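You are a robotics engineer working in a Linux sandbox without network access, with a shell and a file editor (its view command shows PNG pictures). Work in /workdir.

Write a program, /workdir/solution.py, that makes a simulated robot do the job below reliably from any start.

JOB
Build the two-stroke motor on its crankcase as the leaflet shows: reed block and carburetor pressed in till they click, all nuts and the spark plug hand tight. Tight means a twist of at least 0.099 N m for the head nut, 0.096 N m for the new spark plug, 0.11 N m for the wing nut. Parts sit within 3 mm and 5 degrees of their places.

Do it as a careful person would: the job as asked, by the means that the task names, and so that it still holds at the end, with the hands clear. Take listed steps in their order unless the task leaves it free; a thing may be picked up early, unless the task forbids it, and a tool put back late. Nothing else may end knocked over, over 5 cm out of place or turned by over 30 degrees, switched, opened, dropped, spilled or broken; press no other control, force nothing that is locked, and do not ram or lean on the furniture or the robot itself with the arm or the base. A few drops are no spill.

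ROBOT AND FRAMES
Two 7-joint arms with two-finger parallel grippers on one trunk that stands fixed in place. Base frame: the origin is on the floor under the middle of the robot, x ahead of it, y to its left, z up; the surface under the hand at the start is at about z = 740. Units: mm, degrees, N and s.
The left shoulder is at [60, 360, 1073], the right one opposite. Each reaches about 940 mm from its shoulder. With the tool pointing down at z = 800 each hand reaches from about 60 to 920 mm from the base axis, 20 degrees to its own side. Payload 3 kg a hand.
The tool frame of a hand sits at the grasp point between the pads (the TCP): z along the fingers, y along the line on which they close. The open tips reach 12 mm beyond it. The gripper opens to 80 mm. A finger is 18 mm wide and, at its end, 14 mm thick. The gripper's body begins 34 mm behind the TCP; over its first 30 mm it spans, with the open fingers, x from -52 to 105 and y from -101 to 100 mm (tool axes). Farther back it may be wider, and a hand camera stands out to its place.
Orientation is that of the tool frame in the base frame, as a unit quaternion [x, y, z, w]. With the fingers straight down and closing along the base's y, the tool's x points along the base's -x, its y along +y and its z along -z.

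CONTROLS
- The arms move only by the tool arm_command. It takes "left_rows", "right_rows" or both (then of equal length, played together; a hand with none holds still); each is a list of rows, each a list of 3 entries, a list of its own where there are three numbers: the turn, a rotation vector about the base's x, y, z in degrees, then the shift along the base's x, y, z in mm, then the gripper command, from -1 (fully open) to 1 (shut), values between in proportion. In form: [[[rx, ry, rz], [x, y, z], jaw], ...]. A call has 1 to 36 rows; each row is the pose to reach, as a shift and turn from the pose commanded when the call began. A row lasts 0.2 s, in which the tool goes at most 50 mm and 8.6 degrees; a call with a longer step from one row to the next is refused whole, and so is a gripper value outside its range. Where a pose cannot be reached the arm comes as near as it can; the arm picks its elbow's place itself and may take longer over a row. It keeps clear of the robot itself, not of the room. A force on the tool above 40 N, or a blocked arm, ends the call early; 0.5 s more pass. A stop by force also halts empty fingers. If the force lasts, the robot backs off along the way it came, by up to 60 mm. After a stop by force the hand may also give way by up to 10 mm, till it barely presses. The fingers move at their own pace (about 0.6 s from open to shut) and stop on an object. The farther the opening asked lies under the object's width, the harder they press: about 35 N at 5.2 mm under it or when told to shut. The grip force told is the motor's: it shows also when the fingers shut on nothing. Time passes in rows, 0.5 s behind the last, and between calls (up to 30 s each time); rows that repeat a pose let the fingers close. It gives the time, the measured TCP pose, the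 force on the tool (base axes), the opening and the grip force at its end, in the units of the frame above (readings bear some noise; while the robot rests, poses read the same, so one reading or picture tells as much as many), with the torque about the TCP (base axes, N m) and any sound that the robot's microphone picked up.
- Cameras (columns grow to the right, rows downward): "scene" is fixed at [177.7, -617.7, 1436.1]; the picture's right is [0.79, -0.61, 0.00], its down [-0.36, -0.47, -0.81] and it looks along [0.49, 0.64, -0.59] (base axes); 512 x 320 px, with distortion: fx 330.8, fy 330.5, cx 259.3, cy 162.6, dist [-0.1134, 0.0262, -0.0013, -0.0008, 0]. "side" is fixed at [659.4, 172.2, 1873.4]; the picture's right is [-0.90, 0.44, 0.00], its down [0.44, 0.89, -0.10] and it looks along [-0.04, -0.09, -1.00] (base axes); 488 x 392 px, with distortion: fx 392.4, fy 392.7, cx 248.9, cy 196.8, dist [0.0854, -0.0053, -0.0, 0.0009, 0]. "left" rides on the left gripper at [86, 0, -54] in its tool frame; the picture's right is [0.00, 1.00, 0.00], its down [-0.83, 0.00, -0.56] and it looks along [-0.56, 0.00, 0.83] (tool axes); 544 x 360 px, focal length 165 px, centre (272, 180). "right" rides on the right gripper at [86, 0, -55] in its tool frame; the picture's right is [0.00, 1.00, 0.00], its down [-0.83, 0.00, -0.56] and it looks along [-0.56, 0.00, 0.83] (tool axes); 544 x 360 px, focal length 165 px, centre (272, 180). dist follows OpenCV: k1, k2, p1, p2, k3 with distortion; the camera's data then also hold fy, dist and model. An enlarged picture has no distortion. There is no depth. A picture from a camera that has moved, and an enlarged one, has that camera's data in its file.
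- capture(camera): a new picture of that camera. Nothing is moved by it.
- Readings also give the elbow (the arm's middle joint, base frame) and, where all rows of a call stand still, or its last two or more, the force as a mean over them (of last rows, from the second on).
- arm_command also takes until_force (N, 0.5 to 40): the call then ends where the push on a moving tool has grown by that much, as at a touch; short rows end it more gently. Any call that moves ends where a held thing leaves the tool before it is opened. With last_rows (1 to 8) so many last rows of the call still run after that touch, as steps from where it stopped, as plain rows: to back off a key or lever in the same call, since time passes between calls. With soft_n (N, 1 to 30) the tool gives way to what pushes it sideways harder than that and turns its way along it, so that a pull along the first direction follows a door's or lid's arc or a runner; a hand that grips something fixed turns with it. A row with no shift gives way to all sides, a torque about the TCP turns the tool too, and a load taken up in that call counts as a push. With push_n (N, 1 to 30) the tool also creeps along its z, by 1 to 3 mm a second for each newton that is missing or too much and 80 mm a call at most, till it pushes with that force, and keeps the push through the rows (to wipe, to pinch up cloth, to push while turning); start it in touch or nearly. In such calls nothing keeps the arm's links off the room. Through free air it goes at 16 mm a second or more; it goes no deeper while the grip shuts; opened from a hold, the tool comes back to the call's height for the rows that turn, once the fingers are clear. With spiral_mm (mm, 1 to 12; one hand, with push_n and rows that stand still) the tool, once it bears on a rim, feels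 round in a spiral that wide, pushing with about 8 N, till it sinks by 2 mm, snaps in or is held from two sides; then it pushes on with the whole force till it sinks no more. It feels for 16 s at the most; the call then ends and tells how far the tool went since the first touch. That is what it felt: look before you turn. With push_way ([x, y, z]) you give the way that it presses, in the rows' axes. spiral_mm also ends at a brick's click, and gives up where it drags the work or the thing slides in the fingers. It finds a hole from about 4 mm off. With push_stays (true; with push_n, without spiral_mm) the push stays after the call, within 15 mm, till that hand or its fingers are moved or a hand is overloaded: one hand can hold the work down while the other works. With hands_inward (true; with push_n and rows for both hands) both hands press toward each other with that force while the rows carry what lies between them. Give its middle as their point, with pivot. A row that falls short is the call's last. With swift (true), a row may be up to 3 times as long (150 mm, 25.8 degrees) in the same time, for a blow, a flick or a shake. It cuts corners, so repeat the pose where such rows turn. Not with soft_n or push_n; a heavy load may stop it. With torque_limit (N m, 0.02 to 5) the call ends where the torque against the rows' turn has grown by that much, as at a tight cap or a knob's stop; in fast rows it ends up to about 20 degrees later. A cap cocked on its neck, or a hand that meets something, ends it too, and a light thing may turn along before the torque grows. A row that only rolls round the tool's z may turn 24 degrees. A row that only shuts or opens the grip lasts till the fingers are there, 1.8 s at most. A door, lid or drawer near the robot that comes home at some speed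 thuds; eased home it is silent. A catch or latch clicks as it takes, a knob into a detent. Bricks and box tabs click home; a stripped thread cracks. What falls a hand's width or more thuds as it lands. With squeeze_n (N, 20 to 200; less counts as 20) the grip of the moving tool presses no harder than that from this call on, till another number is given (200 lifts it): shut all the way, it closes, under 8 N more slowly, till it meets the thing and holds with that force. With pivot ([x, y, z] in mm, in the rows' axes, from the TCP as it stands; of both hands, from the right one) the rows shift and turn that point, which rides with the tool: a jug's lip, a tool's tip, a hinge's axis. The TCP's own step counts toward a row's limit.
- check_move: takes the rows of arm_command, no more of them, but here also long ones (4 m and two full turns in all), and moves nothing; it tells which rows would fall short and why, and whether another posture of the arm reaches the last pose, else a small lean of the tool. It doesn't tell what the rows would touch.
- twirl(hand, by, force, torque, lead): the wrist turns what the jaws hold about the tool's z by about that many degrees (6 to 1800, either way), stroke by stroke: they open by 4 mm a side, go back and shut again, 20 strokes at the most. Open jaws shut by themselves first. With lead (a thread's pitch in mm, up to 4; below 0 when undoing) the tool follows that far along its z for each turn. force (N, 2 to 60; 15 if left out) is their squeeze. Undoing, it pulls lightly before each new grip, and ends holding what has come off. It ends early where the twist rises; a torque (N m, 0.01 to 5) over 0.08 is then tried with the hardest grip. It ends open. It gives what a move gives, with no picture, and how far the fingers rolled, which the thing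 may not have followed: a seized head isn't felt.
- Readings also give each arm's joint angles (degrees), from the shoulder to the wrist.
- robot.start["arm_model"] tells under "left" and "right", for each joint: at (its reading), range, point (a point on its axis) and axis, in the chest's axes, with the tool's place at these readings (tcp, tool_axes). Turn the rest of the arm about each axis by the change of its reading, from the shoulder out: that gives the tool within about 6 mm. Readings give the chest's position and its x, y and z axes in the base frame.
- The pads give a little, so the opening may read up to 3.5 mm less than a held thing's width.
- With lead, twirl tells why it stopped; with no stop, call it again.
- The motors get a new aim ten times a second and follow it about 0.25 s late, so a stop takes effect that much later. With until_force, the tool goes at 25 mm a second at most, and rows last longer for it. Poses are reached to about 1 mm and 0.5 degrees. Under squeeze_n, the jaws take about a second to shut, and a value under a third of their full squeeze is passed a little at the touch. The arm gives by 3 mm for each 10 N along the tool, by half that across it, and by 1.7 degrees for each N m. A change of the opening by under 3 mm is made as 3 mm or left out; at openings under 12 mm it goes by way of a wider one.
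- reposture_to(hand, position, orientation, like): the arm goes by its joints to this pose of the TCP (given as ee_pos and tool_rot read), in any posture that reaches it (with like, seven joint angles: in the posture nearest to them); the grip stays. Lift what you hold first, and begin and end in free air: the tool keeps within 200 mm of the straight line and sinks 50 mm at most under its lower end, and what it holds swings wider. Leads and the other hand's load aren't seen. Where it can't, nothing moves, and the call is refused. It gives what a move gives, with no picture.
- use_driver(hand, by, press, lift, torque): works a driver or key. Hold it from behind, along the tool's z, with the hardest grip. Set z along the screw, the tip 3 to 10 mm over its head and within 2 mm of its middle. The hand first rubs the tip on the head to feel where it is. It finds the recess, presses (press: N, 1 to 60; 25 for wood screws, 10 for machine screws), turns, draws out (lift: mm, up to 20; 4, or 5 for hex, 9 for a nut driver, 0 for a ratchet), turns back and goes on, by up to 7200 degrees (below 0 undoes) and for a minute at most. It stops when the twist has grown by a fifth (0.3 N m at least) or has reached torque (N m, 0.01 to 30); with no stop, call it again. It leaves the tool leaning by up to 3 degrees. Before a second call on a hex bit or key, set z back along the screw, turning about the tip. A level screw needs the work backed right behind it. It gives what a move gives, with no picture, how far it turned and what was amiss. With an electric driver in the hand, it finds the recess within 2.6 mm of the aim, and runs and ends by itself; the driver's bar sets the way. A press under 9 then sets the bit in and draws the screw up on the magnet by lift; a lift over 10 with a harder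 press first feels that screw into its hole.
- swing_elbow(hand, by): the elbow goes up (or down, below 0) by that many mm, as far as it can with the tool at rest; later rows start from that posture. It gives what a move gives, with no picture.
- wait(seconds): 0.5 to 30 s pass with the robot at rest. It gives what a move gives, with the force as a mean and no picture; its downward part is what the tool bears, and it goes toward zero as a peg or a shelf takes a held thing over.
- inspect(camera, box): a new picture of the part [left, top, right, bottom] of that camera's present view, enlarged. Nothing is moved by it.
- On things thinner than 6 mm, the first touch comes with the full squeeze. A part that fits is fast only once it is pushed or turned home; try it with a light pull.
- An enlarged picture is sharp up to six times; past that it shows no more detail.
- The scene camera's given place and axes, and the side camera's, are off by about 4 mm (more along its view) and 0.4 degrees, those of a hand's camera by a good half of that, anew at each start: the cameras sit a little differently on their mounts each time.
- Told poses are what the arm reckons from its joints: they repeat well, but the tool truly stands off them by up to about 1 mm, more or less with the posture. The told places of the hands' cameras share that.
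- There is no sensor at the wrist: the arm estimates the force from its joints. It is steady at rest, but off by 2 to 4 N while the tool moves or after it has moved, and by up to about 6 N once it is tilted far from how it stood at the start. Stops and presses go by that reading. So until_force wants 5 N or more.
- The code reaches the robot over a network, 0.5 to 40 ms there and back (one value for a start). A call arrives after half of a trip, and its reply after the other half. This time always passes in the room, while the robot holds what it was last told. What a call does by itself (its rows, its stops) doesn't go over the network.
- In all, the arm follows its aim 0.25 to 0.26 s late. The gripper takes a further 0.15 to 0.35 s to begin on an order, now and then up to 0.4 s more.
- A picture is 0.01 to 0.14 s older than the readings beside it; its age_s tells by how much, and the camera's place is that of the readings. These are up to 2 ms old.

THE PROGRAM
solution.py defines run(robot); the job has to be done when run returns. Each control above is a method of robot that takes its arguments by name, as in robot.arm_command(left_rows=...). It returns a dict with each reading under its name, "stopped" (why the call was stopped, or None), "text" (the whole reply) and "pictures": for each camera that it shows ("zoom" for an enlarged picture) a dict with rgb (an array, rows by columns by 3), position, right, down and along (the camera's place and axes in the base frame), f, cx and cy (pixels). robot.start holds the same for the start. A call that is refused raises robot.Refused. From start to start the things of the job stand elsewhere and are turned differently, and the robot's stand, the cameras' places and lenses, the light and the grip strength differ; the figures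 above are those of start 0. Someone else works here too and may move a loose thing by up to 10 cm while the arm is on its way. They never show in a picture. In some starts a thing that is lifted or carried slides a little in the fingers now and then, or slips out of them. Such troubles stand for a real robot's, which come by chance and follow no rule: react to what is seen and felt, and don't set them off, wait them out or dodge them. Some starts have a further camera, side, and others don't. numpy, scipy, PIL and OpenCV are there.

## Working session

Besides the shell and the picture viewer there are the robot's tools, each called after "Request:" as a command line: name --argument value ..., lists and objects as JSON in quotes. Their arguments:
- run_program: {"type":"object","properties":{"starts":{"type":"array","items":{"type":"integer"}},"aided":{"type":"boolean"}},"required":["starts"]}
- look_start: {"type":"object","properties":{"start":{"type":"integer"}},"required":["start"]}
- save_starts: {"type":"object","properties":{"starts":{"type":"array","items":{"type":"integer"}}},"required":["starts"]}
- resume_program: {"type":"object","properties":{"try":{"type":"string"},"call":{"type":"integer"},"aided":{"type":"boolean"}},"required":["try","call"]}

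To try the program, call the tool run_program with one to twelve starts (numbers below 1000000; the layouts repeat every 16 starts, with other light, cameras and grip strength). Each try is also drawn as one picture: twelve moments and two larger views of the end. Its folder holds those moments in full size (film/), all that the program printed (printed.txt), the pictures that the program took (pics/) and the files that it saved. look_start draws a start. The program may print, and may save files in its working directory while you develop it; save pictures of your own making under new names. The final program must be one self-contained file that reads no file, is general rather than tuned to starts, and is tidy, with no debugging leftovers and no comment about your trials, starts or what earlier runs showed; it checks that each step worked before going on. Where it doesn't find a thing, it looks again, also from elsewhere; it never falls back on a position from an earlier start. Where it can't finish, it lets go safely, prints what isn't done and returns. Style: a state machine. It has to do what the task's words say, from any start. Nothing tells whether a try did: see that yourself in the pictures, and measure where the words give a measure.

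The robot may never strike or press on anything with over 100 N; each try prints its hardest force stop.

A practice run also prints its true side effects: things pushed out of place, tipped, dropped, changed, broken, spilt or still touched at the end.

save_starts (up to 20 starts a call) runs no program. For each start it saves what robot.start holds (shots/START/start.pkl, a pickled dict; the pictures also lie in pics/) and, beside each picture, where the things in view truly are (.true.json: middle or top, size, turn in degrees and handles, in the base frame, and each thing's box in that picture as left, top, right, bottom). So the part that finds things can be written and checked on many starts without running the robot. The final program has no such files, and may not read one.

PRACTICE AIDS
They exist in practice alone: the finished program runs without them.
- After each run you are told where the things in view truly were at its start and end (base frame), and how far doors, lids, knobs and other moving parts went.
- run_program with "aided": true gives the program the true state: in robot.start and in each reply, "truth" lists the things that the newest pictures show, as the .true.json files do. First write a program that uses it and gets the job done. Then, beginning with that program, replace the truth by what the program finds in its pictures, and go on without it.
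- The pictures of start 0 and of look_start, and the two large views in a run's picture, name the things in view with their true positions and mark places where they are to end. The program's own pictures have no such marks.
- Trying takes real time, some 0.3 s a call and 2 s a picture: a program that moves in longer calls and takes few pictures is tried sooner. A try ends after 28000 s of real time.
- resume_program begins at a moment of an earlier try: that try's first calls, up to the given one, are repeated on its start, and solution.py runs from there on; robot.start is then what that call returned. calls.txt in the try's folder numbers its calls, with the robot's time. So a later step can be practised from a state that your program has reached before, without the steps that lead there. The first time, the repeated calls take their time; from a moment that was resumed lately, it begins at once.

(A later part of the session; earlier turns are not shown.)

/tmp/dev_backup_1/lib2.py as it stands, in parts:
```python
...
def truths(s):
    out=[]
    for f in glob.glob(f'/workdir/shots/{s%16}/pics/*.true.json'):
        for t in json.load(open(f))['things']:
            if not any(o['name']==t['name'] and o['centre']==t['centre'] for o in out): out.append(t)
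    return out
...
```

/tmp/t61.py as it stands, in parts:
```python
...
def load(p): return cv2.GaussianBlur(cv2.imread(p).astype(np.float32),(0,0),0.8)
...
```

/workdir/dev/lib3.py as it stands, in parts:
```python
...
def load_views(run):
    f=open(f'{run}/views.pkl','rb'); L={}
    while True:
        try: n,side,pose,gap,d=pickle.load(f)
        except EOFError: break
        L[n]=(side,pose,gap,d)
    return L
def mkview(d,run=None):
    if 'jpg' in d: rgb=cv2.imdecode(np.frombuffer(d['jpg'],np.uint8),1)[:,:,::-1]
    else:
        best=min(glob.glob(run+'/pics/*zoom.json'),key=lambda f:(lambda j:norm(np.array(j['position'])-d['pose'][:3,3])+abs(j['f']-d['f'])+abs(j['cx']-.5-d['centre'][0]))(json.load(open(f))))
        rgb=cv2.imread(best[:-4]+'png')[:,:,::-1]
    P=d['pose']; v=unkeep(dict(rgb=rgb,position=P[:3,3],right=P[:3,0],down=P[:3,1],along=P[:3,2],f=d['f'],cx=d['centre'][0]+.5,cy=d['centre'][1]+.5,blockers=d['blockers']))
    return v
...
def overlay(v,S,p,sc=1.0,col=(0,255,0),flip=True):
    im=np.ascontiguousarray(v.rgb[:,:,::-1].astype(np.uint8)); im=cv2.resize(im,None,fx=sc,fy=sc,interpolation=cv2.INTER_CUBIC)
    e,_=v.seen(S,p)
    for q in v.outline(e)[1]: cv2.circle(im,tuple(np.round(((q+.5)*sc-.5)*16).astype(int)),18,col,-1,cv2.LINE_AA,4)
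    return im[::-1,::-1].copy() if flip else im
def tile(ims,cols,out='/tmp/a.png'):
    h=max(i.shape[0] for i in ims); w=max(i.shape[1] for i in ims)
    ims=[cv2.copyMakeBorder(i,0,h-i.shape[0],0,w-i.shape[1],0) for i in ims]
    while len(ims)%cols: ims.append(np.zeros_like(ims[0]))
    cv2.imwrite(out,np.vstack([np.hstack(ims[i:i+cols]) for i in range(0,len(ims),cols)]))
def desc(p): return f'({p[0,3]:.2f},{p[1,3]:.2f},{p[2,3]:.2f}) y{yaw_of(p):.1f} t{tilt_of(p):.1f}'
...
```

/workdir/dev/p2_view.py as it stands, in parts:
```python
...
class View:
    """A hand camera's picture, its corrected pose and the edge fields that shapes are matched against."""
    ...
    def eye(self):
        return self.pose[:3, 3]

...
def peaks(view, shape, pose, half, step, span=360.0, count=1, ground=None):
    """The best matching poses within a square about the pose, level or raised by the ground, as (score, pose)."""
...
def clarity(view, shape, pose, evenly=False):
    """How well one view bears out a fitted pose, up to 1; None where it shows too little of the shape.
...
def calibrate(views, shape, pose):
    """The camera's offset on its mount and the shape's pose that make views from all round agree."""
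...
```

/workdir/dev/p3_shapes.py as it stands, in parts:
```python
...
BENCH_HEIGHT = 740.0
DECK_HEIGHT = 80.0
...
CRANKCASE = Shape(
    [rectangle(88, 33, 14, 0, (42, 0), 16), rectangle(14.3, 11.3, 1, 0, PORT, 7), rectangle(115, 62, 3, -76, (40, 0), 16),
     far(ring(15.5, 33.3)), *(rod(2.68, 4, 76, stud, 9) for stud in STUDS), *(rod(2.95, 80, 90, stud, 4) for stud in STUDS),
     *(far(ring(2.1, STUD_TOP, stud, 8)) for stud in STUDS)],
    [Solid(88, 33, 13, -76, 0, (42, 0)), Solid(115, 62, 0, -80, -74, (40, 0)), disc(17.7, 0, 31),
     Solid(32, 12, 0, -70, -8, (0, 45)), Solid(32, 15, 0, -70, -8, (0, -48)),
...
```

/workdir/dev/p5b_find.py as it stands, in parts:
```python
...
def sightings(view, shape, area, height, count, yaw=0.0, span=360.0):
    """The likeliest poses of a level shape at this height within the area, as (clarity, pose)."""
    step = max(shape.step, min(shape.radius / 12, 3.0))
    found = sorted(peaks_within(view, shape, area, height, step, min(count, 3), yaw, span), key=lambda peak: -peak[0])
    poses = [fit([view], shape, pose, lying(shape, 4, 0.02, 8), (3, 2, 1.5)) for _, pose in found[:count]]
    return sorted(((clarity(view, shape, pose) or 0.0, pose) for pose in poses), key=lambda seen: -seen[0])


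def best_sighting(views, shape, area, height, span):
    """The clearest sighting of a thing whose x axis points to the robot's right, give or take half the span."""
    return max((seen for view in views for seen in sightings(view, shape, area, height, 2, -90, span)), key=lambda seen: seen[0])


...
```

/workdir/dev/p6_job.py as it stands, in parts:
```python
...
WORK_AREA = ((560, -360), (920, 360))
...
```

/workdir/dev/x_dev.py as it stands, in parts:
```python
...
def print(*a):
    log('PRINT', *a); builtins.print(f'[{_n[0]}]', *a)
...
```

```bash
cd /workdir; sed -n 318,440p dev/p6_job.py
```

```text
        known = [thing for thing in self.loose if thing.kind.part.tint.red == part.tint.red]
        known += [Thing(thing.kind, engine @ thing.pose) for thing in self.fitted if thing.kind is part]
        known += [Thing(HEAD_NUT, engine @ frame((*bolt, 0))) for bolt in BOLTS if part.shape.radius < 10]
        return sorted(((score, thing) for score, thing in seen if all(apart(thing, other) for other in known)),
                      key=lambda find: -find[0])

    def search(self):
        """Looks round the place where a part was lost, each time from elsewhere, and then closely at what it finds."""
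        part = self.missing()[0]
        for roll in SEARCH_ROLLS:
            place = self.lost[part] + (0, SEARCH_OFFSETS[self.searches % len(SEARCH_OFFSETS)], 0)
            place[1] = np.clip(place[1], -520, 520)
            hand = self.nearer_hand(place)
            over = place + (*SURVEY_SHIFTS[self.searches % len(SURVEY_SHIFTS)], 260)
            finds = self.strays(hand, part, [hand.leaning(over, 0, roll)], place, 120 if self.searches < 2 else 240)
            self.searches += 1
            for find in sort_out(finds, [part] * 3):
                middle = find.pose[:3, 3]
                hand = self.nearer_hand(middle)
                poses = [hand.leaning(middle + 110 * UP, 0, roll) for roll in sorted(SEARCH_ROLLS)]
                close = self.strays(hand, part, poses, middle, find.kind.shape.radius + 12)
                note("stray", desc(find.pose), [(round(score, 2), desc(thing.pose), kname(thing.kind)) for score, thing in close[:3]])
                if close and close[0][0] > close[0][1].kind.clear:
                    self.loose.append(replace(close[0][1], seen_closely=True))
                    self.searches = 0
                    return self.choose
        raise Setback(f"the {part.name} isn't in sight")

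    def tip_over(self):
        """Pushes a part that stands on its edge over onto its base, with the fingertips."""
        thing = next(thing for thing in self.loose if not thing.kind.grips)
        way = -(thing.pose @ inverse(thing.kind.righting))[:3, 2] * (1, 1, 0)
        place = apply(thing.pose, (thing.kind.shape.hull[:, 2].max() + TIP - 10) * UP) - 38 * way
        hand, start = self.easiest([(hand, hand.leaning(place, lean, roll))
                                    for hand in self.hands for lean in (0, 15, 30) for roll in SEARCH_ROLLS], 0)
        self.travel(hand, shifted(start, 50 * UP))
        hand.set_gap(0)
        self.lose(thing, place + 80 * way)
        surely(hand.move(start, pace=5, until_force=8))
        hand.move(shifted(start, 58 * way), pace=4, until_force=15)
        surely(hand.move(shifted(hand.aim, 50 * UP)))
        return self.choose

    # The states: fetching a part

    def choose(self):
        """Plans the present step, or first a move of a part to a handier place."""
        self.plan, self.torque_stops, self.thread_left = None, 0, WING_TRAVEL
        if len(self.fitted) == len(STEPS):
            return self.finish
        if self.missing():
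            return self.search
        things = [thing for thing in self.loose if thing.kind.part is self.step[0]]
        if not things:
            raise Setback("not found")
        if not things[0].kind.grips:
            return self.tip_over
        direct = (plan for thing in things for plan in self.to_seat(thing, self.terrain(self.hands[0], self.others(thing))))
        self.plan = self.relay(self.soon_hemmed_in()) or self.cheapest(direct) or self.relay(things)
        if self.plan is None:
            self.lose(things[0], things[0].pose[:3, 3])
            raise Setback("no hand can get at it")
        return self.approach

    def to_seat(self, thing, terrain):
        part = thing.kind.part
        rise = part.entry - THREAD_LEAD if part.finish == "screw" else 0.0
        yaws = np.arange(0, 360, part.shape.period if part.shape.period > 60 else 15) + CARB_LEAD * (part is CARB)
        for hand in self.hands:
            yield from plans_for(hand, thing, terrain, part, shifted(self.seat(hand), rise * UP), yaws, part.release, False)

    def to_spot(self, thing, terrain, becomes, spot, yaws=ALL_ROUND):
        spot = shifted(spot, -becomes.foot * UP)
        for hand in self.hands:
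            for plan in plans_for(hand, thing, terrain, becomes, spot, yaws, (0, 10), True):
                yield replace(plan, spot=spot)

    def cheapest(self, plans):
        return min(plans, key=lambda plan: plan.cost + 60 * sum(map(plan.resembles, self.failed_plans)), default=None)

    def soon_hemmed_in(self):
        """The later parts that no hand could take any more once the present one is on the motor."""
        hand, kind = self.hands[0], self.step[0]
        terrain = self.terrain(hand, [Thing(kind, self.seat(hand))])
        return [thing for thing in self.loose if thing.kind.part is not kind and thing.kind.rest != RACK_HEIGHT and thing.kind.grips
                and not any(can_take(hand, thing, terrain) for hand in self.hands)]

    def relay(self, things):
        """A plan to set one of the things down on a bare place of the bench that both hands reach easily: upright if
        it can be, or else lying so that it can be taken on from there."""
        hand = self.hands[0]
        engine, bench = self.engine[hand], self.bench(hand)
        places = [np.array([engine[0, 3] - back, y, bench]) for back in range(110, 201, 15) for y in range(-400, 401, 20)]
        places.sort(key=lambda place: max(norm((place - hand.shoulder)[:2]) for hand in self.hands))
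        for thing in things:
            terrain, kind, part = self.terrain(hand, self.others(thing)), thing.kind, thing.kind.part
            patch = square(8, kind.shape.radius + 35) + UP
            bare = [place for place in places if terrain.headroom(place + patch)[-1] > 0
                    and all(apart(Thing(kind, frame(place)), other) for other in self.others(thing))]
            for place in bare[:24:4]:
                spot = frame(place, yaw_of(engine))
                plan = self.cheapest(self.to_spot(thing, terrain, part, spot)) if part.stands else None
                if plan is None and kind.upright:
                    laid = {yaw: Thing(kind, turned(spot, yaw)) for yaw in range(0, 360, 30)}
                    onward = {yaw: self.cheapest(self.to_seat(there, terrain))
                              or part.stands and self.cheapest(self.to_spot(there, terrain, part, spot)) for yaw, there in laid.items()}
                    plans = self.to_spot(thing, terrain, kind, spot, [yaw for yaw in laid if onward[yaw]])
                    plan = self.cheapest(replace(plan, cost=plan.cost + onward[plan.yaw].cost) for plan in plans)
                if plan:
                    return plan
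        return None

    def approach(self):
        """Goes over the part and takes a close look at it."""
        plan = self.plan
        hand, thing, shape = plan.hand, plan.thing, plan.thing.kind.shape
        hand.asked_gap = FULL_GAP
        self.travel(hand, shifted(plan.grasp, HOVER * UP))
        view = hand.look(np.vstack([around(shape, turned(thing.pose, yaw), 10) for yaw in (0, 180)]))
        _, pose = peaks(view, shape, thing.pose, 10, 0.6 * shape.step, 60 if shape.period == 60 else 24)[0]
        pose = fit([view], shape, pose, lying(shape, 3, 1.5 if shape.radius > 20 else 0.05, 8))
        if (clarity(view, shape, pose) or 0) < 0.8 * thing.kind.clear or not has_tint(view, thing.kind, pose):
            raise Setback(f"the {thing.kind.name} isn't where it was")
```

```bash
cd /workdir; cat dev/p4_hand.py
```

```text
# ---------------------------------------------------------------- the arms

FULL_GAP = 80.0
TIP = 12.0
WRIST_BACK, WRIST_ASIDE = 207.0, 88.0
UPPER_ARM, FOREARM, FOREARM_KINK = 326.6, 392.8, math.radians(12.1)
ROW_SHIFT, ROW_TURN, ROWS_PER_CALL = 45.0, 8.0, 36
MAX_ZOOM = 6.0

GRIPPER_BODY = [Solid(20, 102, 8, -95, -34), Solid(16, 16, 0, -83, -44, (-36, 0)), Solid(14, 14, 0, -78, -48, (93, 0)),
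                Solid(30, 8, 0, -80, -52, (50, 0)), disc(46, -250, -90)]
FOREARM_BODY = [disc(54, -52, 130).placed(frame(roll=-90)), Solid(42, 42, 30, -230, 0, (0, 82))]


def finger_solids(gap):
    return [solid for side in (-1, 1) for solid in (Solid(9, 7, 0, -8, TIP, (0, side * (gap / 2 + 7))),
                                                    Solid(10.5, 13, 0, -34, -8, (0, side * (gap / 2 + 13))))]


def between(start, end, share):
    return nudged(start, share * pose_error(start, end))


class Hand:
    """One arm with its gripper and camera."""

    def __init__(self, robot, side, sounds):
        self.robot, self.side, self.sign, self.sounds = robot, side, 1 if side == "left" else -1, sounds
        self.reading = robot.start
        model = robot.start["arm_model"][side]
        chest = np.array(robot.start["chest axes"], float)
        self.shoulder = np.array(robot.start["chest position"], float) + np.array(model["point"][0]) @ chest
        self.roll_range = model["range"][-1]
        self.correction, self.offset = np.eye(4), np.zeros(3)
        self.first_view = View(robot.start["pictures"][side], self.correction)
        self.mount = inverse(self.pose) @ self.first_view.told
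        self.asked_gap, self.aim, self.calibrated = FULL_GAP, self.pose, False
        self.rest = self.leaning(self.shoulder + (330, -self.sign * 30, 40), 0, 0)

    @property
    def pose(self):
        pose = frame(self.reading[self.side + "_ee_pos"])
        pose[:3, :3] = Rotation.from_quat(self.reading[self.side + "_tool_rot"]).as_matrix()
        return pose

    @property
    def gap(self):
        return float(self.reading[self.side + "_finger_gap"])

    @property
    def askew(self):
        """Whether the upper arm has rolled far from its usual posture, in which the elbow is up."""
        return abs(self.reading[self.side + "_joint angles"][2]) > 45

    # What the arm can reach

    def inward(self, place, axis):
        """The direction across the tool's axis in which the wrist joint lies."""
        way = self.shoulder - place
        return unit(way - (way @ axis) * axis)

    def wrist(self, pose):
        return pose[:3, 3] - WRIST_BACK * pose[:3, 2] + WRIST_ASIDE * self.inward(pose[:3, 3], pose[:3, 2])

    def spare_reach(self, pose):
        return UPPER_ARM + FOREARM - norm(self.wrist(pose) - self.shoulder)

    def within_reach(self, pose, spare):
        """The pose, drawn in toward the shoulder where it is too far."""
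        while self.spare_reach(pose) < spare and norm((pose[:3, 3] - self.shoulder)[:2]) > 300:
            pose = shifted(pose, 3 * self.inward(pose[:3, 3], UP))
        return pose

    def forearm(self, pose):
        """The forearm's frame at the wrist with the elbow up (z along it, y toward its side cover), and the wrist's bend."""
        out = frame(self.wrist(pose))
        way, axis = out[:3, 3] - self.shoulder, pose[:3, 2]
        dip = math.acos(min(1.0, (FOREARM ** 2 + way @ way - UPPER_ARM ** 2) / (2 * FOREARM * norm(way)))) + FOREARM_KINK
        across = unit(np.cross(UP, way))
        along = math.cos(dip) * unit(way) + math.sin(dip) * np.cross(across, unit(way))
        hinge = np.cross(along, axis)
        cover = -self.sign * unit(hinge)
        out[:3, :3] = np.column_stack([np.cross(cover, along), cover, along])
        return out, math.degrees(math.atan2(hinge @ across, along @ axis))

    def roll(self, pose):
        """The angle that the last joint takes at this pose."""
        inward = self.inward(pose[:3, 3], pose[:3, 2])
        angle = self.sign * math.degrees(math.atan2(inward @ pose[:3, 1], inward @ pose[:3, 0]))
        middle = sum(self.roll_range) / 2
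        return middle + wrapped(angle - middle)

    def spare_roll(self, pose):
        roll = self.roll(pose)
        return min(roll - self.roll_range[0], self.roll_range[1] - roll)

    def posed(self, place, axis, roll):
        axis = unit(np.asarray(axis, float))
        inward, pose = self.inward(place, axis), frame(place)
        pose[:3, :3] = np.column_stack([inward, np.cross(axis, inward), axis])
        return pose @ frame(yaw=-self.sign * roll)

    def leaning(self, place, lean, roll):
        """The tool at this place with its fingers leaning away from the shoulder by so many degrees."""
        place = np.asarray(place, float)
        return self.posed(place, -UP - math.tan(math.radians(lean)) * self.inward(place, UP), roll)

    def route(self, start, end, count):
        """Poses from start to end along which the last joint stays within its range."""
        shares = np.arange(1, count + 1) / count
        first, last = self.roll(start), self.roll(end)
        if abs(last - first) < 45:
            return [between(start, end, share) for share in shares]
        blends = [(1 - share) * start + share * end for share in shares]
        return [self.posed(blend[:3, 3], blend[:3, 2], first + share * (last - first)) for blend, share in zip(blends, shares)]

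    # Moving

    def call(self, control, **arguments):
        reply = getattr(self.robot, control)(**arguments)
        self.sounds += re.findall("snap|pop", "".join(re.findall("heard:.*", reply["text"])))
        return reply

    def send(self, control, **arguments):
        try:
            self.reading = self.call(control, **arguments)
        except self.robot.Refused as refusal:
            return f"the robot refused: {refusal}"
        self.aim = self.pose
        return self.reading["stopped"]

    def command(self, steps, **options):
        """Plays steps, each a shift and a turn from the present aim; tells why the call stopped, if it did."""
        jaw = float(np.clip(1 - 2 * self.asked_gap / FULL_GAP, -1, 1))
        rows = [[np.degrees(step[3:]).tolist(), step[:3].tolist(), jaw] for step in steps]
        aim = nudged(self.aim, steps[-1])
        stop = self.send("arm_command", **{self.side + "_rows": rows}, **options)
        if not stop and norm((aim - self.pose)[:3, 3]) < 2.5 and norm(turn_between(aim, self.pose)) < 1.5:
            self.aim = between(aim, self.pose, 0.25)
        return stop or ("the arm fell short" if norm((aim - self.pose)[:3, 3]) > 12 or norm(turn_between(aim, self.pose)) > 6 else None)

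    def move(self, *goals, pace=ROW_SHIFT, **options):
        """Goes through the poses at so many mm a row; tells why it stopped short, if it did."""
        poses, start = [], self.aim
        for goal in goals:
            turn = max(norm(turn_between(start, goal)), abs(self.roll(goal) - self.roll(start)))
            count = max(1, math.ceil(norm(goal[:3, 3] - start[:3, 3]) / pace), math.ceil(turn / ROW_TURN))
            while True:
                leg = self.route(start, goal, count)
                if all(norm(turn_between(a, b)) <= ROW_TURN for a, b in zip([start] + leg, leg)):
                    break
                count += 1
            poses, start = poses + leg, goal
        while poses:
            steps = [pose_error(self.aim, pose) for pose in poses[:ROWS_PER_CALL]]
            steps = list(itertools.takewhile(lambda step: norm(step[3:]) < 3.0, steps))
            stop = self.command(steps, **options)
            if stop:
                return stop
            poses = poses[len(steps):]
        return None

    def settle(self, goal, within):
        """Goes to the goal until it is hit closely: the joints move in small steps, so each go lands elsewhere."""
        for go in range(16):
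            self.move(turned(goal, 0.7 * (-1) ** go))
            if go * within > 0.5 and norm((self.pose - goal)[:2, 3]) < within + 0.015 * go:
                return

    def straighten(self):
        self.send("reposture_to", hand=self.side, position=self.rest[:3, 3].tolist(),
                  orientation=Rotation.from_matrix(self.rest[:3, :3]).as_quat().tolist(),
                  like=list(self.robot.start[self.side + "_joint angles"]))

    def twirl(self, by, force=15, **options):
        return self.send("twirl", hand=self.side, by=by, force=force, **options)

    def push_down(self, force):
        """Presses straight down until the force is reached. The aim leans inward, as the arm gives outward under load."""
        way = 0.08 * self.inward(self.pose[:3, 3], UP) - UP
        return self.move(shifted(self.aim, (8 + 0.6 * force) * way), pace=0.75, until_force=force)

    def set_gap(self, gap, **options):
        self.asked_gap = gap
        return self.command([np.zeros(6)], **options)

    # Looking

    def settle_mount(self, poses, views):
        """Parts the camera's told place into its mount on the tool and an offset that is the same at all poses."""
        rows = np.vstack([np.hstack([pose[:3, :3], np.eye(3)[:, :2]]) for pose in poses])
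        apart = np.concatenate([(view.told - pose)[:3, 3] for pose, view in zip(poses, views)])
        self.mount[:3, 3], self.offset[:2] = np.split(np.linalg.lstsq(rows, apart, rcond=None)[0], [3])
        turns = Rotation.from_matrix([pose[:3, :3].T @ view.told[:3, :3] for pose, view in zip(poses, views)])
        self.mount[:3, :3] = turns.mean().as_matrix()
        for view in views:
            view.told = view.pose = shifted(view.told, -self.offset)
        self.calibrated = True

    def look(self, points, zoom=None):
        """An enlarged picture of the points. At a given zoom it is pieced together from as many as that takes."""
        base = self.first_view
        local = apply(inverse(self.pose @ self.mount @ self.correction), points)
        pixels = np.clip(base.centre + 0.5 + base.focal * local[:, :2] / np.maximum(local[:, 2:], 20), 0, base.size)
        low, high = pixels.min(0), pixels.max(0)
        zoom = zoom or float(np.clip(np.min(base.size / np.maximum(high - low, 1)), 1.1, MAX_ZOOM))
        tile = base.size / zoom
        counts = np.clip(np.ceil((high - low) / tile - 0.15), 1, int(zoom)).astype(int)
        corner = np.clip((low + high - counts * tile) / 2, 0, base.size - counts * tile)
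        boxes = [[corner + tile * (column, row) for column in range(counts[0])] for row in range(counts[1])]
        tiles = [[self.call("inspect", camera=self.side, box=np.r_[box, box + tile].tolist())["pictures"]["zoom"]
                  for box in row] for row in boxes]
        view = View({**tiles[0][0], "rgb": np.vstack([np.hstack([one["rgb"] for one in row]) for row in tiles])},
                    self.correction, self.offset)
        view.tool = view.told @ inverse(self.mount)
        view.blockers = [solid.placed(view.tool) for solid in finger_solids(self.gap) + GRIPPER_BODY[:1]]
        return view
```

```bash
cd /workdir; cat dev/p2_view.py; cat dev/lib3.py
```

```text
# ---------------------------------------------------------------- pictures

class View:
    """A hand camera's picture, its corrected pose and the edge fields that shapes are matched against."""

    def __init__(self, picture, correction, offset=0.0):
        axes = np.column_stack([picture["right"], picture["down"], picture["along"]])
        self.told = np.eye(4)
        self.told[:3, :3] = Rotation.from_matrix(axes).as_matrix()
        self.told[:3, 3] = np.asarray(picture["position"]) - offset
        self.pose = self.told @ correction
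        self.focal = float(picture["f"])
        self.centre = np.array([picture["cx"], picture["cy"]], float) - 0.5
        self.rgb = np.asarray(picture["rgb"], np.float32)[..., :3]
        self.size = np.array(self.rgb.shape[1::-1])
        self.blockers = []
        mix = np.array([[0.3, 0.5, 0.2], [1.2, -1.2, 0.0], [0.6, 0.6, -1.2]], np.float32)
        self.tones = cv2.GaussianBlur(np.log(self.rgb + 25) @ mix.T, (0, 0), 0.8)
        self.tones[..., 1:] = cv2.GaussianBlur(self.tones[..., 1:], (0, 0), 0.8)
        self.grain = float(np.median(np.linalg.norm(self.tones[:, 2:] - self.tones[:, :-2], axis=-1))) / 2 + 0.001
        self.fields = {}

    @property
    def eye(self):
        return self.pose[:3, 3]

    def project(self, points):
        local = apply(inverse(self.pose), points)
        return self.centre + self.focal * local[..., :2] / np.maximum(local[..., 2:], 1.0)

    def frames(self, points, border=4):
        pixels = self.project(points)
        return np.all((pixels > border) & (pixels < self.size - 1 - border), axis=-1)

    def unhidden(self, points, solids=()):
        seen = np.ones(len(points), bool)
        for solid in itertools.chain(solids, self.blockers):
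            if seen.any():
                seen[seen] = ~solid.hides(points[seen], self.eye)
        return seen

    def facing(self, edges):
        return edges[np.sum(edges[:, 6:9] * (self.eye - edges[:, :3]), axis=1) >= 0]

    def seen(self, shape, pose, framed=True):
        """The shape's edge samples that this view can show, and their share of those that face it."""
        edges = self.facing(moved_edges(shape.edges, pose))
        points = self.outline(edges)[0]
        keep = self.frames(points) if framed else np.ones(len(points), bool)
        keep[keep] = self.unhidden(points[keep], shape.placed(pose))
        return edges[keep], keep.mean()

    def outline(self, edges):
        """Where edge samples lie as seen from here: places, pixels and the edges' normals in the picture."""
        points, tangents, radius = edges[:, :3], edges[:, 3:6], edges[:, 9:]
        side = np.cross(tangents, points - self.eye)
        share = np.minimum(np.abs(radius) / np.maximum(np.linalg.norm(side, axis=1, keepdims=True), 1e-6), 0.9)
        toward = unit(np.cross(tangents, side))
        points = points + radius * np.sqrt(1 - share ** 2) * unit(side) + np.abs(radius) * share * toward
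        pixels = self.project(points)
        along = unit(self.project(points + 0.1 * tangents) - pixels)
        return points, pixels, np.column_stack([-along[:, 1], along[:, 0]])

    def field(self, blur):
        """Per pixel, how clearly an edge runs there and which way, as a complex number of the doubled angle."""
        if blur not in self.fields:
            self.fields[blur] = edge_field(self.tones, blur)
        return self.fields[blur]

    def colour(self, points):
        return sample(self.rgb, self.project(points)[None])[0]

    def nearest_edges(self, pixels, normals, reach):
        """For each sample the offset along its normal to the likeliest edge, and that edge's weight."""
        steps = np.arange(-2 * reach - 1.5, 2 * reach + 1.6, 0.5)
        along = np.column_stack([normals[:, 1], -normals[:, 0]])
        spots = pixels[:, None] + steps[None, :, None] * normals[:, None]
        profile = sum(sample(self.tones, spots + side * along[:, None]) for side in (-2, -1, 0, 1, 2)) / 5
        slope = np.linalg.norm(profile[:, 2:] - profile[:, :-2], axis=-1)
        before, middle, after = slope[:, :-2], slope[:, 1:-1], slope[:, 2:]
        peaks = np.where((middle >= before) & (middle > after), middle, 0)
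        best = np.argmax(np.sqrt(peaks) * np.exp(-0.5 * (steps[2:-2] / reach) ** 2), axis=1)
        a, b, c, peak = (values[np.arange(len(best)), best] for values in (before, middle, after, peaks))
        offset = steps[2:-2][best] + 0.25 * np.clip((a - c) / np.minimum(a - 2 * b + c, -1e-9), -2, 2)
        return offset, peak ** 2 / (peak ** 2 + (2.5 * self.grain + 0.004) ** 2)


def sample(image, pixels):
    pixels = np.clip(pixels, -1e4, 1e4).astype(np.float32)
    return cv2.remap(image, pixels[..., 0], pixels[..., 1], cv2.INTER_LINEAR, borderMode=cv2.BORDER_REPLICATE)


def edge_field(tones, blur):
    smooth = cv2.GaussianBlur(tones, (0, 0), 0.6 * blur)
    dx = cv2.Sobel(smooth, cv2.CV_32F, 1, 0, scale=0.125)
    dy = cv2.Sobel(smooth, cv2.CV_32F, 0, 1, scale=0.125)
    parts = np.stack([(dx * dx - dy * dy).sum(-1), (2 * dx * dy).sum(-1), (dx * dx + dy * dy).sum(-1)], -1)
    parts = cv2.GaussianBlur(parts, (0, 0), 0.6 * blur)
    floor = 6 * float(np.percentile(parts[..., 2], 35)) + (0.012 / blur) ** 2
    around = cv2.GaussianBlur(parts[..., 2], (0, 0), 2.5 * blur)
    return parts[..., :2] / (parts[..., 2:] + 0.35 * around[..., None] + floor)


def doubled(normals):
    return np.stack([normals[..., 0] ** 2 - normals[..., 1] ** 2, 2 * normals[..., 0] * normals[..., 1]], -1)


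# ---------------------------------------------------------------- matching shapes to pictures

def match(view, shape, pose, shifts, blur):
    """How well the picture bears out the shape's edges at the pose moved by each of the shifts (up to 1)."""
    edges, share = view.seen(shape, pose, framed=False)
    scores = np.zeros(len(shifts))
    if len(edges) < 8 or len(shifts) == 0:
        return scores
    points, _, normals = view.outline(edges)
    local = apply(inverse(view.pose), points).astype(np.float32)
    moves = (shifts @ view.pose[:3, :3]).astype(np.float32)
    wanted, field = doubled(normals).astype(np.float32), view.field(blur)

    def total(chosen, samples):
        x, y, z = (moves[chosen, None, axis] + local[None, samples, axis] for axis in range(3))
        scale = np.float32(view.focal) / np.maximum(z, 1)
        found = cv2.remap(field, x * scale + np.float32(view.centre[0]), y * scale + np.float32(view.centre[1]),
                          cv2.INTER_LINEAR)
        return found.reshape(len(found), -1) @ wanted[samples].ravel()

    chosen = np.arange(len(shifts))
    if len(shifts) > 400:
        chosen = np.argsort(-total(chosen, slice(0, None, max(1, len(edges) // 22))))[:200]
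    scores[chosen] = total(chosen, slice(None)) / len(edges)
    return scores * min(1.0, share / shape.usual_share)


def blur_for(view, place, step):
    pixels = step * view.focal / max(apply(inverse(view.pose), place)[2], 30.0)
    return min((1.2, 1.7, 2.4, 3.4, 4.8, 6.8), key=lambda blur: abs(math.log(blur / (0.7 * pixels))))


def grid(step, *spans):
    """Shifts at a spacing of `step` within the spans (low, high) along x, y and z."""
    marks = [np.arange(math.ceil(low / step), math.floor(high / step) + 1) * step for low, high in spans]
    return np.stack(np.meshgrid(*marks), -1).reshape(-1, 3).astype(float)


def square(step, half):
    return grid(step, (-half, half), (-half, half), (0, 0))


def turned(pose, yaw):
    return nudged(pose, np.array([0, 0, 0, 0, 0, math.radians(yaw)]))


def yaw_steps(shape, step, span=360.0):
    count = math.ceil(min(span, shape.period) / math.degrees(1.3 * step / shape.radius))
    return (np.arange(count) - count // 2) * min(span, shape.period) / count if shape.period else [0.0]


def peaks(view, shape, pose, half, step, span=360.0, count=1, ground=None):
    """The best matching poses within a square about the pose, level or raised by the ground, as (score, pose)."""
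    shifts, yaws = square(step, half), yaw_steps(shape, step, span)
    if ground:
        shifts[:, 2] = ground.rise(pose[:3, 3] + shifts)
        shifts = shifts[view.unhidden(pose[:3, 3] + shifts + 3 * UP)]
        view = copy.copy(view)
        view.blockers = []
    blur = blur_for(view, pose[:3, 3], step)
    scores = np.array([match(view, shape, turned(pose, yaw), shifts, blur) for yaw in yaws])
    best, found = scores.max(0), []
    for _ in range(min(count, len(shifts))):
        index = int(np.argmax(best))
        found.append((best[index], shifted(turned(pose, yaws[np.argmax(scores[:, index])]), shifts[index])))
        best = np.where(np.linalg.norm(shifts - shifts[index], axis=1) < max(0.5 * shape.radius, 6), -1, best)
    return found


def edge_equations(view, shape, pose, reach):
    """Linear equations that tie small changes of the shape's pose and of the camera's to the edges found."""
    edges, _ = view.seen(shape, pose)
    if len(edges) < 6:
        return np.zeros((0, 12)), np.zeros(0), np.zeros(0)
    points, pixels, normals = view.outline(edges)
    offsets, weights = view.nearest_edges(pixels, normals, reach)
    local = apply(inverse(view.pose), points)
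    by_local = np.column_stack([normals, -np.sum(normals * local[:, :2], axis=1) / local[:, 2]])
    by_local *= view.focal / local[:, 2:]
    by_outer = by_local @ view.pose[:3, :3].T
    rows = np.hstack([by_outer, np.cross(points - pose[:3, 3], by_outer), -by_local, -np.cross(local, by_local)])
    return rows, offsets, weights


def solve_robustly(rows, offsets, weights, stiffness, slack, scale):
    """Least squares that plays stray edges down, with springs that pull the unknowns toward `slack`."""
    step = np.zeros(len(slack))
    for _ in range(6):
        trust = weights / (1 + ((offsets - rows @ step) / scale) ** 2)
        weighted = rows.T * trust
        step = np.linalg.solve(weighted @ rows + np.diag(stiffness), weighted @ offsets + stiffness * slack)
    return step


def springs(spread):
    return 1 / np.r_[spread[:3], np.radians(spread[3:])] ** 2


def pose_error(pose, goal):
    return np.r_[goal[:3, 3] - pose[:3, 3], np.radians(turn_between(pose, goal))]


def fit(views, shape, pose, spread, reaches=(5, 4, 3, 2, 1.5), expected=None, axes=np.eye(4)):
    """The pose at which the shape's edges lie on the pictures'; spread tells how far each of the six
    coordinates (mm, degrees, along the given axes) may stray from the expected pose."""
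    expected = pose if expected is None else expected
    basis = np.kron(np.eye(2), axes[:3, :3])
    for reach in reaches:
        rows, offsets, weights = map(np.concatenate, zip(*(edge_equations(view, shape, pose, reach) for view in views)))
        slack = pose_error(pose, expected) @ basis
        step = solve_robustly(rows[:, :6] @ basis, offsets, weights, springs(spread), slack, max(reach / 2.5, 0.6))
        pose = nudged(pose, basis @ step)
    return pose


def clarity(view, shape, pose, evenly=False):
    """How well one view bears out a fitted pose, up to 1; None where it shows too little of the shape.
    Evenly, the edges across the main direction count as much as those along it."""
    edges, share = view.seen(shape, pose)
    if share < 0.6 * shape.usual_share or len(edges) < 12:
        return None
    _, pixels, normals = view.outline(edges)
    ways = doubled(normals)
    fits = np.sum(sample(view.field(1.2), pixels[None])[0] * ways, axis=1)
    along = ways @ ways.mean(0) > 0
    weights = np.where(along, np.sum(~along) + 1, np.sum(along)) if evenly else None
    return float(np.average(fits, weights=weights))


def track(view, shape, poses, shifts, step, spread, axes):
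    """The shape's pose near the first of the poses, searched for at each of them moved by each of the shifts
    (along the axes), and how clearly the view shows it there."""
    shape, shifts = shape.as_shown(view, poses[0]), shifts @ axes[:3, :3].T
    blur = blur_for(view, poses[0][:3, 3], step)
    scores = np.array([match(view, shape, pose, shifts, blur) - 0.003 * norm(turn_between(poses[0], pose)) for pose in poses])
    scores -= 0.004 * np.linalg.norm(shifts, axis=1)
    starts = [shifted(poses[index], shifts[np.argmax(scores[index])]) for index in np.argsort(-scores.max(1))[:3]]
    found = [fit([view], shape, pose, spread, (2.5 * blur, 1.5 * blur, 4, 3, 2), poses[0], axes) for pose in starts + poses[:1]]
    return max(((pose, clarity(view, shape, pose) or 0.0) for pose in found),
               key=lambda seen: seen[1] - 0.006 * norm((seen[0] - poses[0])[:3, 3]))


def calibrate(views, shape, pose):
    """The camera's offset on its mount and the shape's pose that make views from all round agree."""
    correction, strays = np.eye(4), np.zeros((len(views), 3))
    stiffness = np.r_[springs(np.array([50, 50, 50, 0.05, 0.05, 20])), 4 * springs(np.array([2.5] * 3 + [0.25] * 3)),
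                      np.full(strays.size, 4 / 0.15 ** 2)]
    for reach in (10, 8, 6, 4, 3, 2, 1.5, 1.5):
        blocks = []
        for index, view in enumerate(views):
            rows, offsets, weights = edge_equations(view, shape, pose, reach)
            own = np.zeros((len(rows), strays.size))
            own[:, 3 * index:3 * index + 3] = -rows[:, :3]
            blocks.append((np.hstack([rows, own]), offsets, weights))
        slack = np.r_[np.zeros(3), np.cross(pose[:3, 2], UP), pose_error(correction, np.eye(4)), -strays.ravel()]
        step = solve_robustly(*map(np.concatenate, zip(*blocks)), stiffness, slack, max(reach / 2.5, 0.6))
        pose, correction = nudged(pose, step[:6]), correction @ nudged(np.eye(4), step[6:12])
        strays += step[12:].reshape(-1, 3)
        for view, stray in zip(views, strays):
            view.pose = shifted(view.told @ correction, stray)
    return correction, pose
import sys, types
sys.path.insert(0,'/workdir/dev')
exec(open('/workdir/dev/lib2.py').read())
for f in ('p3b_parts','p5_plan','p5b_find'): exec(open(f'/workdir/dev/{f}.py').read())
def hands(s):
    r=types.SimpleNamespace(start=pickle.load(open(f'/workdir/shots/{s%16}/start.pkl','rb')))
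    return [Hand(r,h,[]) for h in('left','right')]
def load_views(run):
    f=open(f'{run}/views.pkl','rb'); L={}
    while True:
        try: n,side,pose,gap,d=pickle.load(f)
        except EOFError: break
        L[n]=(side,pose,gap,d)
    return L
def mkview(d,run=None):
    if 'jpg' in d: rgb=cv2.imdecode(np.frombuffer(d['jpg'],np.uint8),1)[:,:,::-1]
    else:
        best=min(glob.glob(run+'/pics/*zoom.json'),key=lambda f:(lambda j:norm(np.array(j['position'])-d['pose'][:3,3])+abs(j['f']-d['f'])+abs(j['cx']-.5-d['centre'][0]))(json.load(open(f))))
        rgb=cv2.imread(best[:-4]+'png')[:,:,::-1]
    P=d['pose']; v=unkeep(dict(rgb=rgb,position=P[:3,3],right=P[:3,0],down=P[:3,1],along=P[:3,2],f=d['f'],cx=d['centre'][0]+.5,cy=d['centre'][1]+.5,blockers=d['blockers']))
    return v
import re
def fits(run):
    out=[]
    for l in open(f'{run}/log.txt'):
        m=re.match(r'\[(\d+)\]\s+fit (\d+) (\w+) (\w+) \(([^)]*)\) y(\S+) t(\S+)',l)
        if m: out.append((int(m[1]),m[3],m[4],frame([float(x) for x in m[5].split(',')],float(m[6]))))
    return out
def overlay(v,S,p,sc=1.0,col=(0,255,0),flip=True):
    im=np.ascontiguousarray(v.rgb[:,:,::-1].astype(np.uint8)); im=cv2.resize(im,None,fx=sc,fy=sc,interpolation=cv2.INTER_CUBIC)
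    e,_=v.seen(S,p)
    for q in v.outline(e)[1]: cv2.circle(im,tuple(np.round(((q+.5)*sc-.5)*16).astype(int)),18,col,-1,cv2.LINE_AA,4)
    return im[::-1,::-1].copy() if flip else im
def tile(ims,cols,out='/tmp/a.png'):
    h=max(i.shape[0] for i in ims); w=max(i.shape[1] for i in ims)
    ims=[cv2.copyMakeBorder(i,0,h-i.shape[0],0,w-i.shape[1],0) for i in ims]
    while len(ims)%cols: ims.append(np.zeros_like(ims[0]))
    cv2.imwrite(out,np.vstack([np.hstack(ims[i:i+cols]) for i in range(0,len(ims),cols)]))
def desc(p): return f'({p[0,3]:.2f},{p[1,3]:.2f},{p[2,3]:.2f}) y{yaw_of(p):.1f} t{tilt_of(p):.1f}'
np.set_printoptions(precision=2,suppress=True,linewidth=200)
exec(open('/workdir/dev/p6_job.py').read())
KN={k.name:k for k,_ in STEPS}|{f'F{i}':k for i,k in enumerate(FALLEN)}; SH={k:v for k,v in list(globals().items()) if isinstance(v,Shape)}
def builder(run,n):
    d=pickle.load(open(f'/workdir/runs/{run}/state_{n}.pkl','rb')); first=pickle.load(open(f'/workdir/runs/{run}/first.pkl','rb'))
    for s in ('left', 'right'): first['pictures'][s]['rgb'] = np.zeros((360, 544, 3), np.uint8)
    b=Builder(types.SimpleNamespace(start=first))
    for h,e in zip(b.hands,d['engine']): b.engine[h]=e
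    b.fixtures={SH[k]:p for k,p in d['fixtures'].items()}; b.loose=[Thing(KN[k],p) for k,p in d['loose']]; b.fitted=[Thing(KN[k],p) for k,p in d['fitted']]
    return b
```

```bash
cd /workdir; cat dev/p5b_find.py | sed -n 1,60p; cat runs/066_start123/log.txt | cut -c1-220 | head -40; ls runs/066_start123/pics | head; cat dev/lib2.py
```

```text
# ---------------------------------------------------------------- finding things

def lying(shape, shift, rise, turn):
    """A spread for a thing that stands level."""
    return np.array([shift, shift, rise, 0.01, 0.01, turn if shape.period else 0.01])


def has_tint(view, kind, pose):
    """Whether the part's top face has its colour, as far as a highlight lets that be seen."""
    tint = kind.tint
    if tint is None:
        return True
    spots = apply(pose, ring(tint.radius, tint.height)[:, :3])
    spots = spots[view.frames(spots) & view.unhidden(spots)]
    if len(spots) < 4:
        return True
    colour = np.median(view.colour(spots), axis=0)
    ratios, burnt_out = -np.diff(np.log(colour + 8)), (colour[:2] > 240) | (colour.min() > 185)
    return all((low < ratio or burnt) and ratio < high for ratio, burnt, (low, high) in zip(ratios, burnt_out, (tint.red, tint.yellow)))


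def peaks_within(view, shape, area, height, step, count, yaw=0.0, span=360.0, ground=None):
    """The best matching poses within the area (its two corners), so many for each patch of it, as (score, pose)."""
    half = min(60, (area[1][0] - area[0][0]) / 2)
    marks = [np.arange(low + half, high + half - 1, 2 * half) for low, high in zip(*area)]
    return [peak for x, y in itertools.product(*marks)
            for peak in peaks(view, shape, frame((x, y, height), yaw), half + step, step, span, count, ground)]


def sightings(view, shape, area, height, count, yaw=0.0, span=360.0):
    """The likeliest poses of a level shape at this height within the area, as (clarity, pose)."""
    step = max(shape.step, min(shape.radius / 12, 3.0))
    found = sorted(peaks_within(view, shape, area, height, step, min(count, 3), yaw, span), key=lambda peak: -peak[0])
    poses = [fit([view], shape, pose, lying(shape, 4, 0.02, 8), (3, 2, 1.5)) for _, pose in found[:count]]
    return sorted(((clarity(view, shape, pose) or 0.0, pose) for pose in poses), key=lambda seen: -seen[0])


def best_sighting(views, shape, area, height, span):
    """The clearest sighting of a thing whose x axis points to the robot's right, give or take half the span."""
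    return max((seen for view in views for seen in sightings(view, shape, area, height, 2, -90, span)), key=lambda seen: seen[0])


def things_seen(view, area, bench, kind, count, ground):
    """Sightings of a kind of part, at the height at which it is laid out, as (score, thing).
    One that would float over the ground or sink into it scores less."""
    gaps = ((clear, pose, ground.headroom(pose[None, :3, 3])[0])
            for clear, pose in sightings(view, kind.shape, area, bench + kind.rest, count + 5))
    return [(clear - 0.2 * (abs(gap) > 5), Thing(kind, pose)) for clear, pose, gap in gaps
            if clear > kind.clear and gap > -30 and has_tint(view, kind, pose)]


def propped(kind):
    """The attitudes in which a broad part may lean on something."""
    shape = kind.shape
    return [frame((0, 0, 0.7 * shape.radius * math.sin(math.radians(tilt))), pitch=tilt) @ frame(yaw=way)
            for tilt in (16, 32) for way in range(0, shape.period or 1, 45) if shape.radius > 23 and (kind.grips if kind.upright else kind.stands)]


[0] FIND_CRANKCASE reed block 0
[0] CALIBRATE_CAMERAS reed block 0
[1]     arm_c r 7  [389.6, -330.4, 1112.5] F [-1.6, 0.6, -0.4] M [-0.06, -0.18, 0.0] gap 80.1 0.0 t 8.3 q [8, -3, -2] 
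[2]     arm_c l 8  [732.7, 41.0, 974.9] F [0.6, 1.1, 0.2] M [-0.07, -0.01, -0.24] gap 80.1 0.1 t 10.5 q [18, 10, -7] 
[4]     arm_c l 12  [733.8, 41.7, 974.7] F [0.5, 0.9, -1.9] M [-0.15, -0.1, -0.1] gap 80.1 0.0 t 13.5 q [27, -2, 2] 
[6]     arm_c l 13  [676.7, 68.6, 958.4] F [0.0, 0.8, 0.1] M [0.02, -0.17, -0.02] gap 80.1 0.1 t 16.7 q [16, 8, -12] 
[8]     arm_c l 13  [733.5, 42.1, 974.6] F [0.3, 1.1, -1.0] M [-0.05, -0.21, -0.06] gap 80.1 0.1 t 20.0 q [9, 24, -18] 
[10]     arm_c l 12  [733.9, 41.7, 975.2] F [0.4, 1.0, -0.9] M [-0.04, -0.32, -0.13] gap 80.1 0.0 t 23.0 q [2, 35, -26] 
[12]     arm_c l 7  [668.3, 72.5, 952.7] F [0.3, 2.0, 0.5] M [0.08, -0.16, -0.12] gap 80.1 0.0 t 25.0 q [-3, 24, -51] 
[13] PRINT reed block: the crankcase isn't where it seemed to be
[13] GIVE_UP reed block 0
[13] PRINT Not done: reed block, carburetor, filter dish, pleated filter, filter cover, wing nut, base gasket, cylinder, head gasket, cylinder head, washer, washer, washer, washer, head nut, head nut, head nut, head nut,
[13] FINISH reed block 0
[14]     arm_c l 28  [411.3, 309.9, 1113.2] F [0.5, 0.3, 0.3] M [-0.06, 0.09, -0.09] gap 80.1 0.1 t 31.6 q [-44, 41, 34] 
[15]     arm_c l 3  [389.9, 329.9, 1112.6] F [2.1, 0.6, -1.1] M [-0.08, 0.03, -0.05] gap 80.1 0.0 t 32.7 q [-48, 41, 34] 
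[16]     arm_c r 3  [389.8, -330.1, 1112.7] F [-0.3, 0.8, -0.5] M [-0.05, -0.04, -0.07] gap 80.1 0.1 t 33.9 q [8, -3, -2] 
[16] END 41
000_left.json
000_left.png
000_right.json
000_right.png
000_scene.json
000_scene.png
000_side.json
000_side.png
004_zoom.json
004_zoom.png
exec(open('/workdir/dev/lib.py').read())
exec(open('/workdir/dev/p4_hand.py').read())
def unkeep(d,corr=np.eye(4)):
    v=View(d,corr); v.blockers=[]
    for half,corner,pose in d['blockers']:
        s=Solid(half[0],half[1],corner,-half[2],half[2],pose=pose); v.blockers.append(s)
    return v
import json
def truths(s):
    out=[]
    for f in glob.glob(f'/workdir/shots/{s%16}/pics/*.true.json'):
        for t in json.load(open(f))['things']:
            if not any(o['name']==t['name'] and o['centre']==t['centre'] for o in out): out.append(t)
    return out
KINDS={'base gasket':(GASKET,20),'head gasket':(GASKET,20),'finned cylinder':(CYLINDER,0),'cylinder head':(HEAD,0),'head washer':(WASHER,18),'head nut':(NUT,0),'new spark plug':(PLUG,26),'reed block':(REED,26),'small carburetor':(CARBURETOR,26),'filter dish':(DISH,0),'pleated filter':(FILTER,0),'filter cover':(COVER,0),'wing nut':(WING_NUT,0)}
```

```bash
cd /workdir; cat > /tmp/t70.py <<'E'
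exec(open('/workdir/dev/lib3.py').read())
run='/workdir/runs/066_start123'
def pic(name):
    j=json.load(open(f'{run}/pics/000_{name}.json')); j['rgb']=cv2.imread(f'{run}/pics/000_{name}.png')[:,:,::-1]; return j
print(json.load(open(f'{run}/pics/000_left.json')).keys())
fv=[View(pic(s),np.eye(4)) for s in('left','right')]
for v in fv:
    for c,p in sightings(v,CRANKCASE,WORK_AREA,BENCH_HEIGHT+DECK_HEIGHT,4,-90,120): print(round(c,2),desc(p))
    print()
c,p0=best_sighting(fv,CRANKCASE,WORK_AREA,BENCH_HEIGHT+DECK_HEIGHT,120); print('best',c,desc(p0))
L=load_views(run); vs=[mkview(L[n][3]) for n in sorted(L)]
for v in vs:
    print([(round(s,2),desc(p)) for s,p in peaks(v,CRANKCASE,p0,14,2,12,1)],[(round(s,2),desc(p)) for s,p in peaks(v,CRANKCASE,p0,30,2,40,1)])
_,p=peaks(vs[0],CRANKCASE,p0,14,2,12)[0]
cor,q=calibrate(vs,CRANKCASE,p); print(desc(q),cor[:3,3],[clarity(v,CRANKCASE,q) for v in vs])
tile([overlay(v,CRANKCASE,q,1,flip=False) for v in vs],3)
print([ (t['name'],t['centre'],t['yaw']) for t in truths(123) if 'crank' in t['name']])
E
python /tmp/t70.py
```

```text
dict_keys(['position', 'right', 'down', 'along', 'f', 'cx', 'cy', 'age_s'])
0.53 (733.60,71.85,820.00) y-90.3 t0.0
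0.26 (664.03,327.70,820.00) y-74.5 t0.0
0.23 (673.96,328.93,820.00) y-80.3 t0.0
0.19 (684.38,87.00,820.00) y-94.1 t0.0

0.41 (736.37,79.21,820.00) y-90.2 t0.0
0.33 (906.77,10.14,820.00) y-74.7 t0.0
0.33 (908.61,10.82,820.00) y-75.2 t0.0
0.22 (916.13,189.71,820.00) y-94.2 t0.0

best 0.5311581472588285 (733.60,71.85,820.00) y-90.3 t0.0
[(np.float64(0.7), '(731.60,75.85,820.00) y-90.3 t0.0')] [(np.float64(0.7), '(731.60,75.85,820.00) y-90.3 t0.0')]
[(np.float64(0.61), '(737.60,73.85,820.00) y-89.4 t0.0')] [(np.float64(0.61), '(737.60,73.85,820.00) y-90.3 t0.0')]
[(np.float64(0.53), '(731.60,75.85,820.00) y-90.3 t0.0')] [(np.float64(0.53), '(731.60,75.85,820.00) y-90.3 t0.0')]
[(np.float64(0.6), '(729.60,81.85,820.00) y-90.3 t0.0')] [(np.float64(0.6), '(729.60,81.85,820.00) y-90.3 t0.0')]
[(np.float64(0.59), '(735.60,85.85,820.00) y-89.4 t0.0')] [(np.float64(0.6), '(735.60,85.85,820.00) y-89.4 t0.0')]
[(np.float64(0.69), '(737.60,85.85,820.00) y-89.4 t0.0')] [(np.float64(0.69), '(737.60,85.85,820.00) y-89.4 t0.0')]
(733.43,77.70,820.27) y-89.5 t0.1 [ 0.96 -0.3   0.57] [0.7609381902754309, 0.3229168828094457, 0.7032824828097771, 0.2269043532009467, 0.26295740975617304, 0.04969479212733395]
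[]
```

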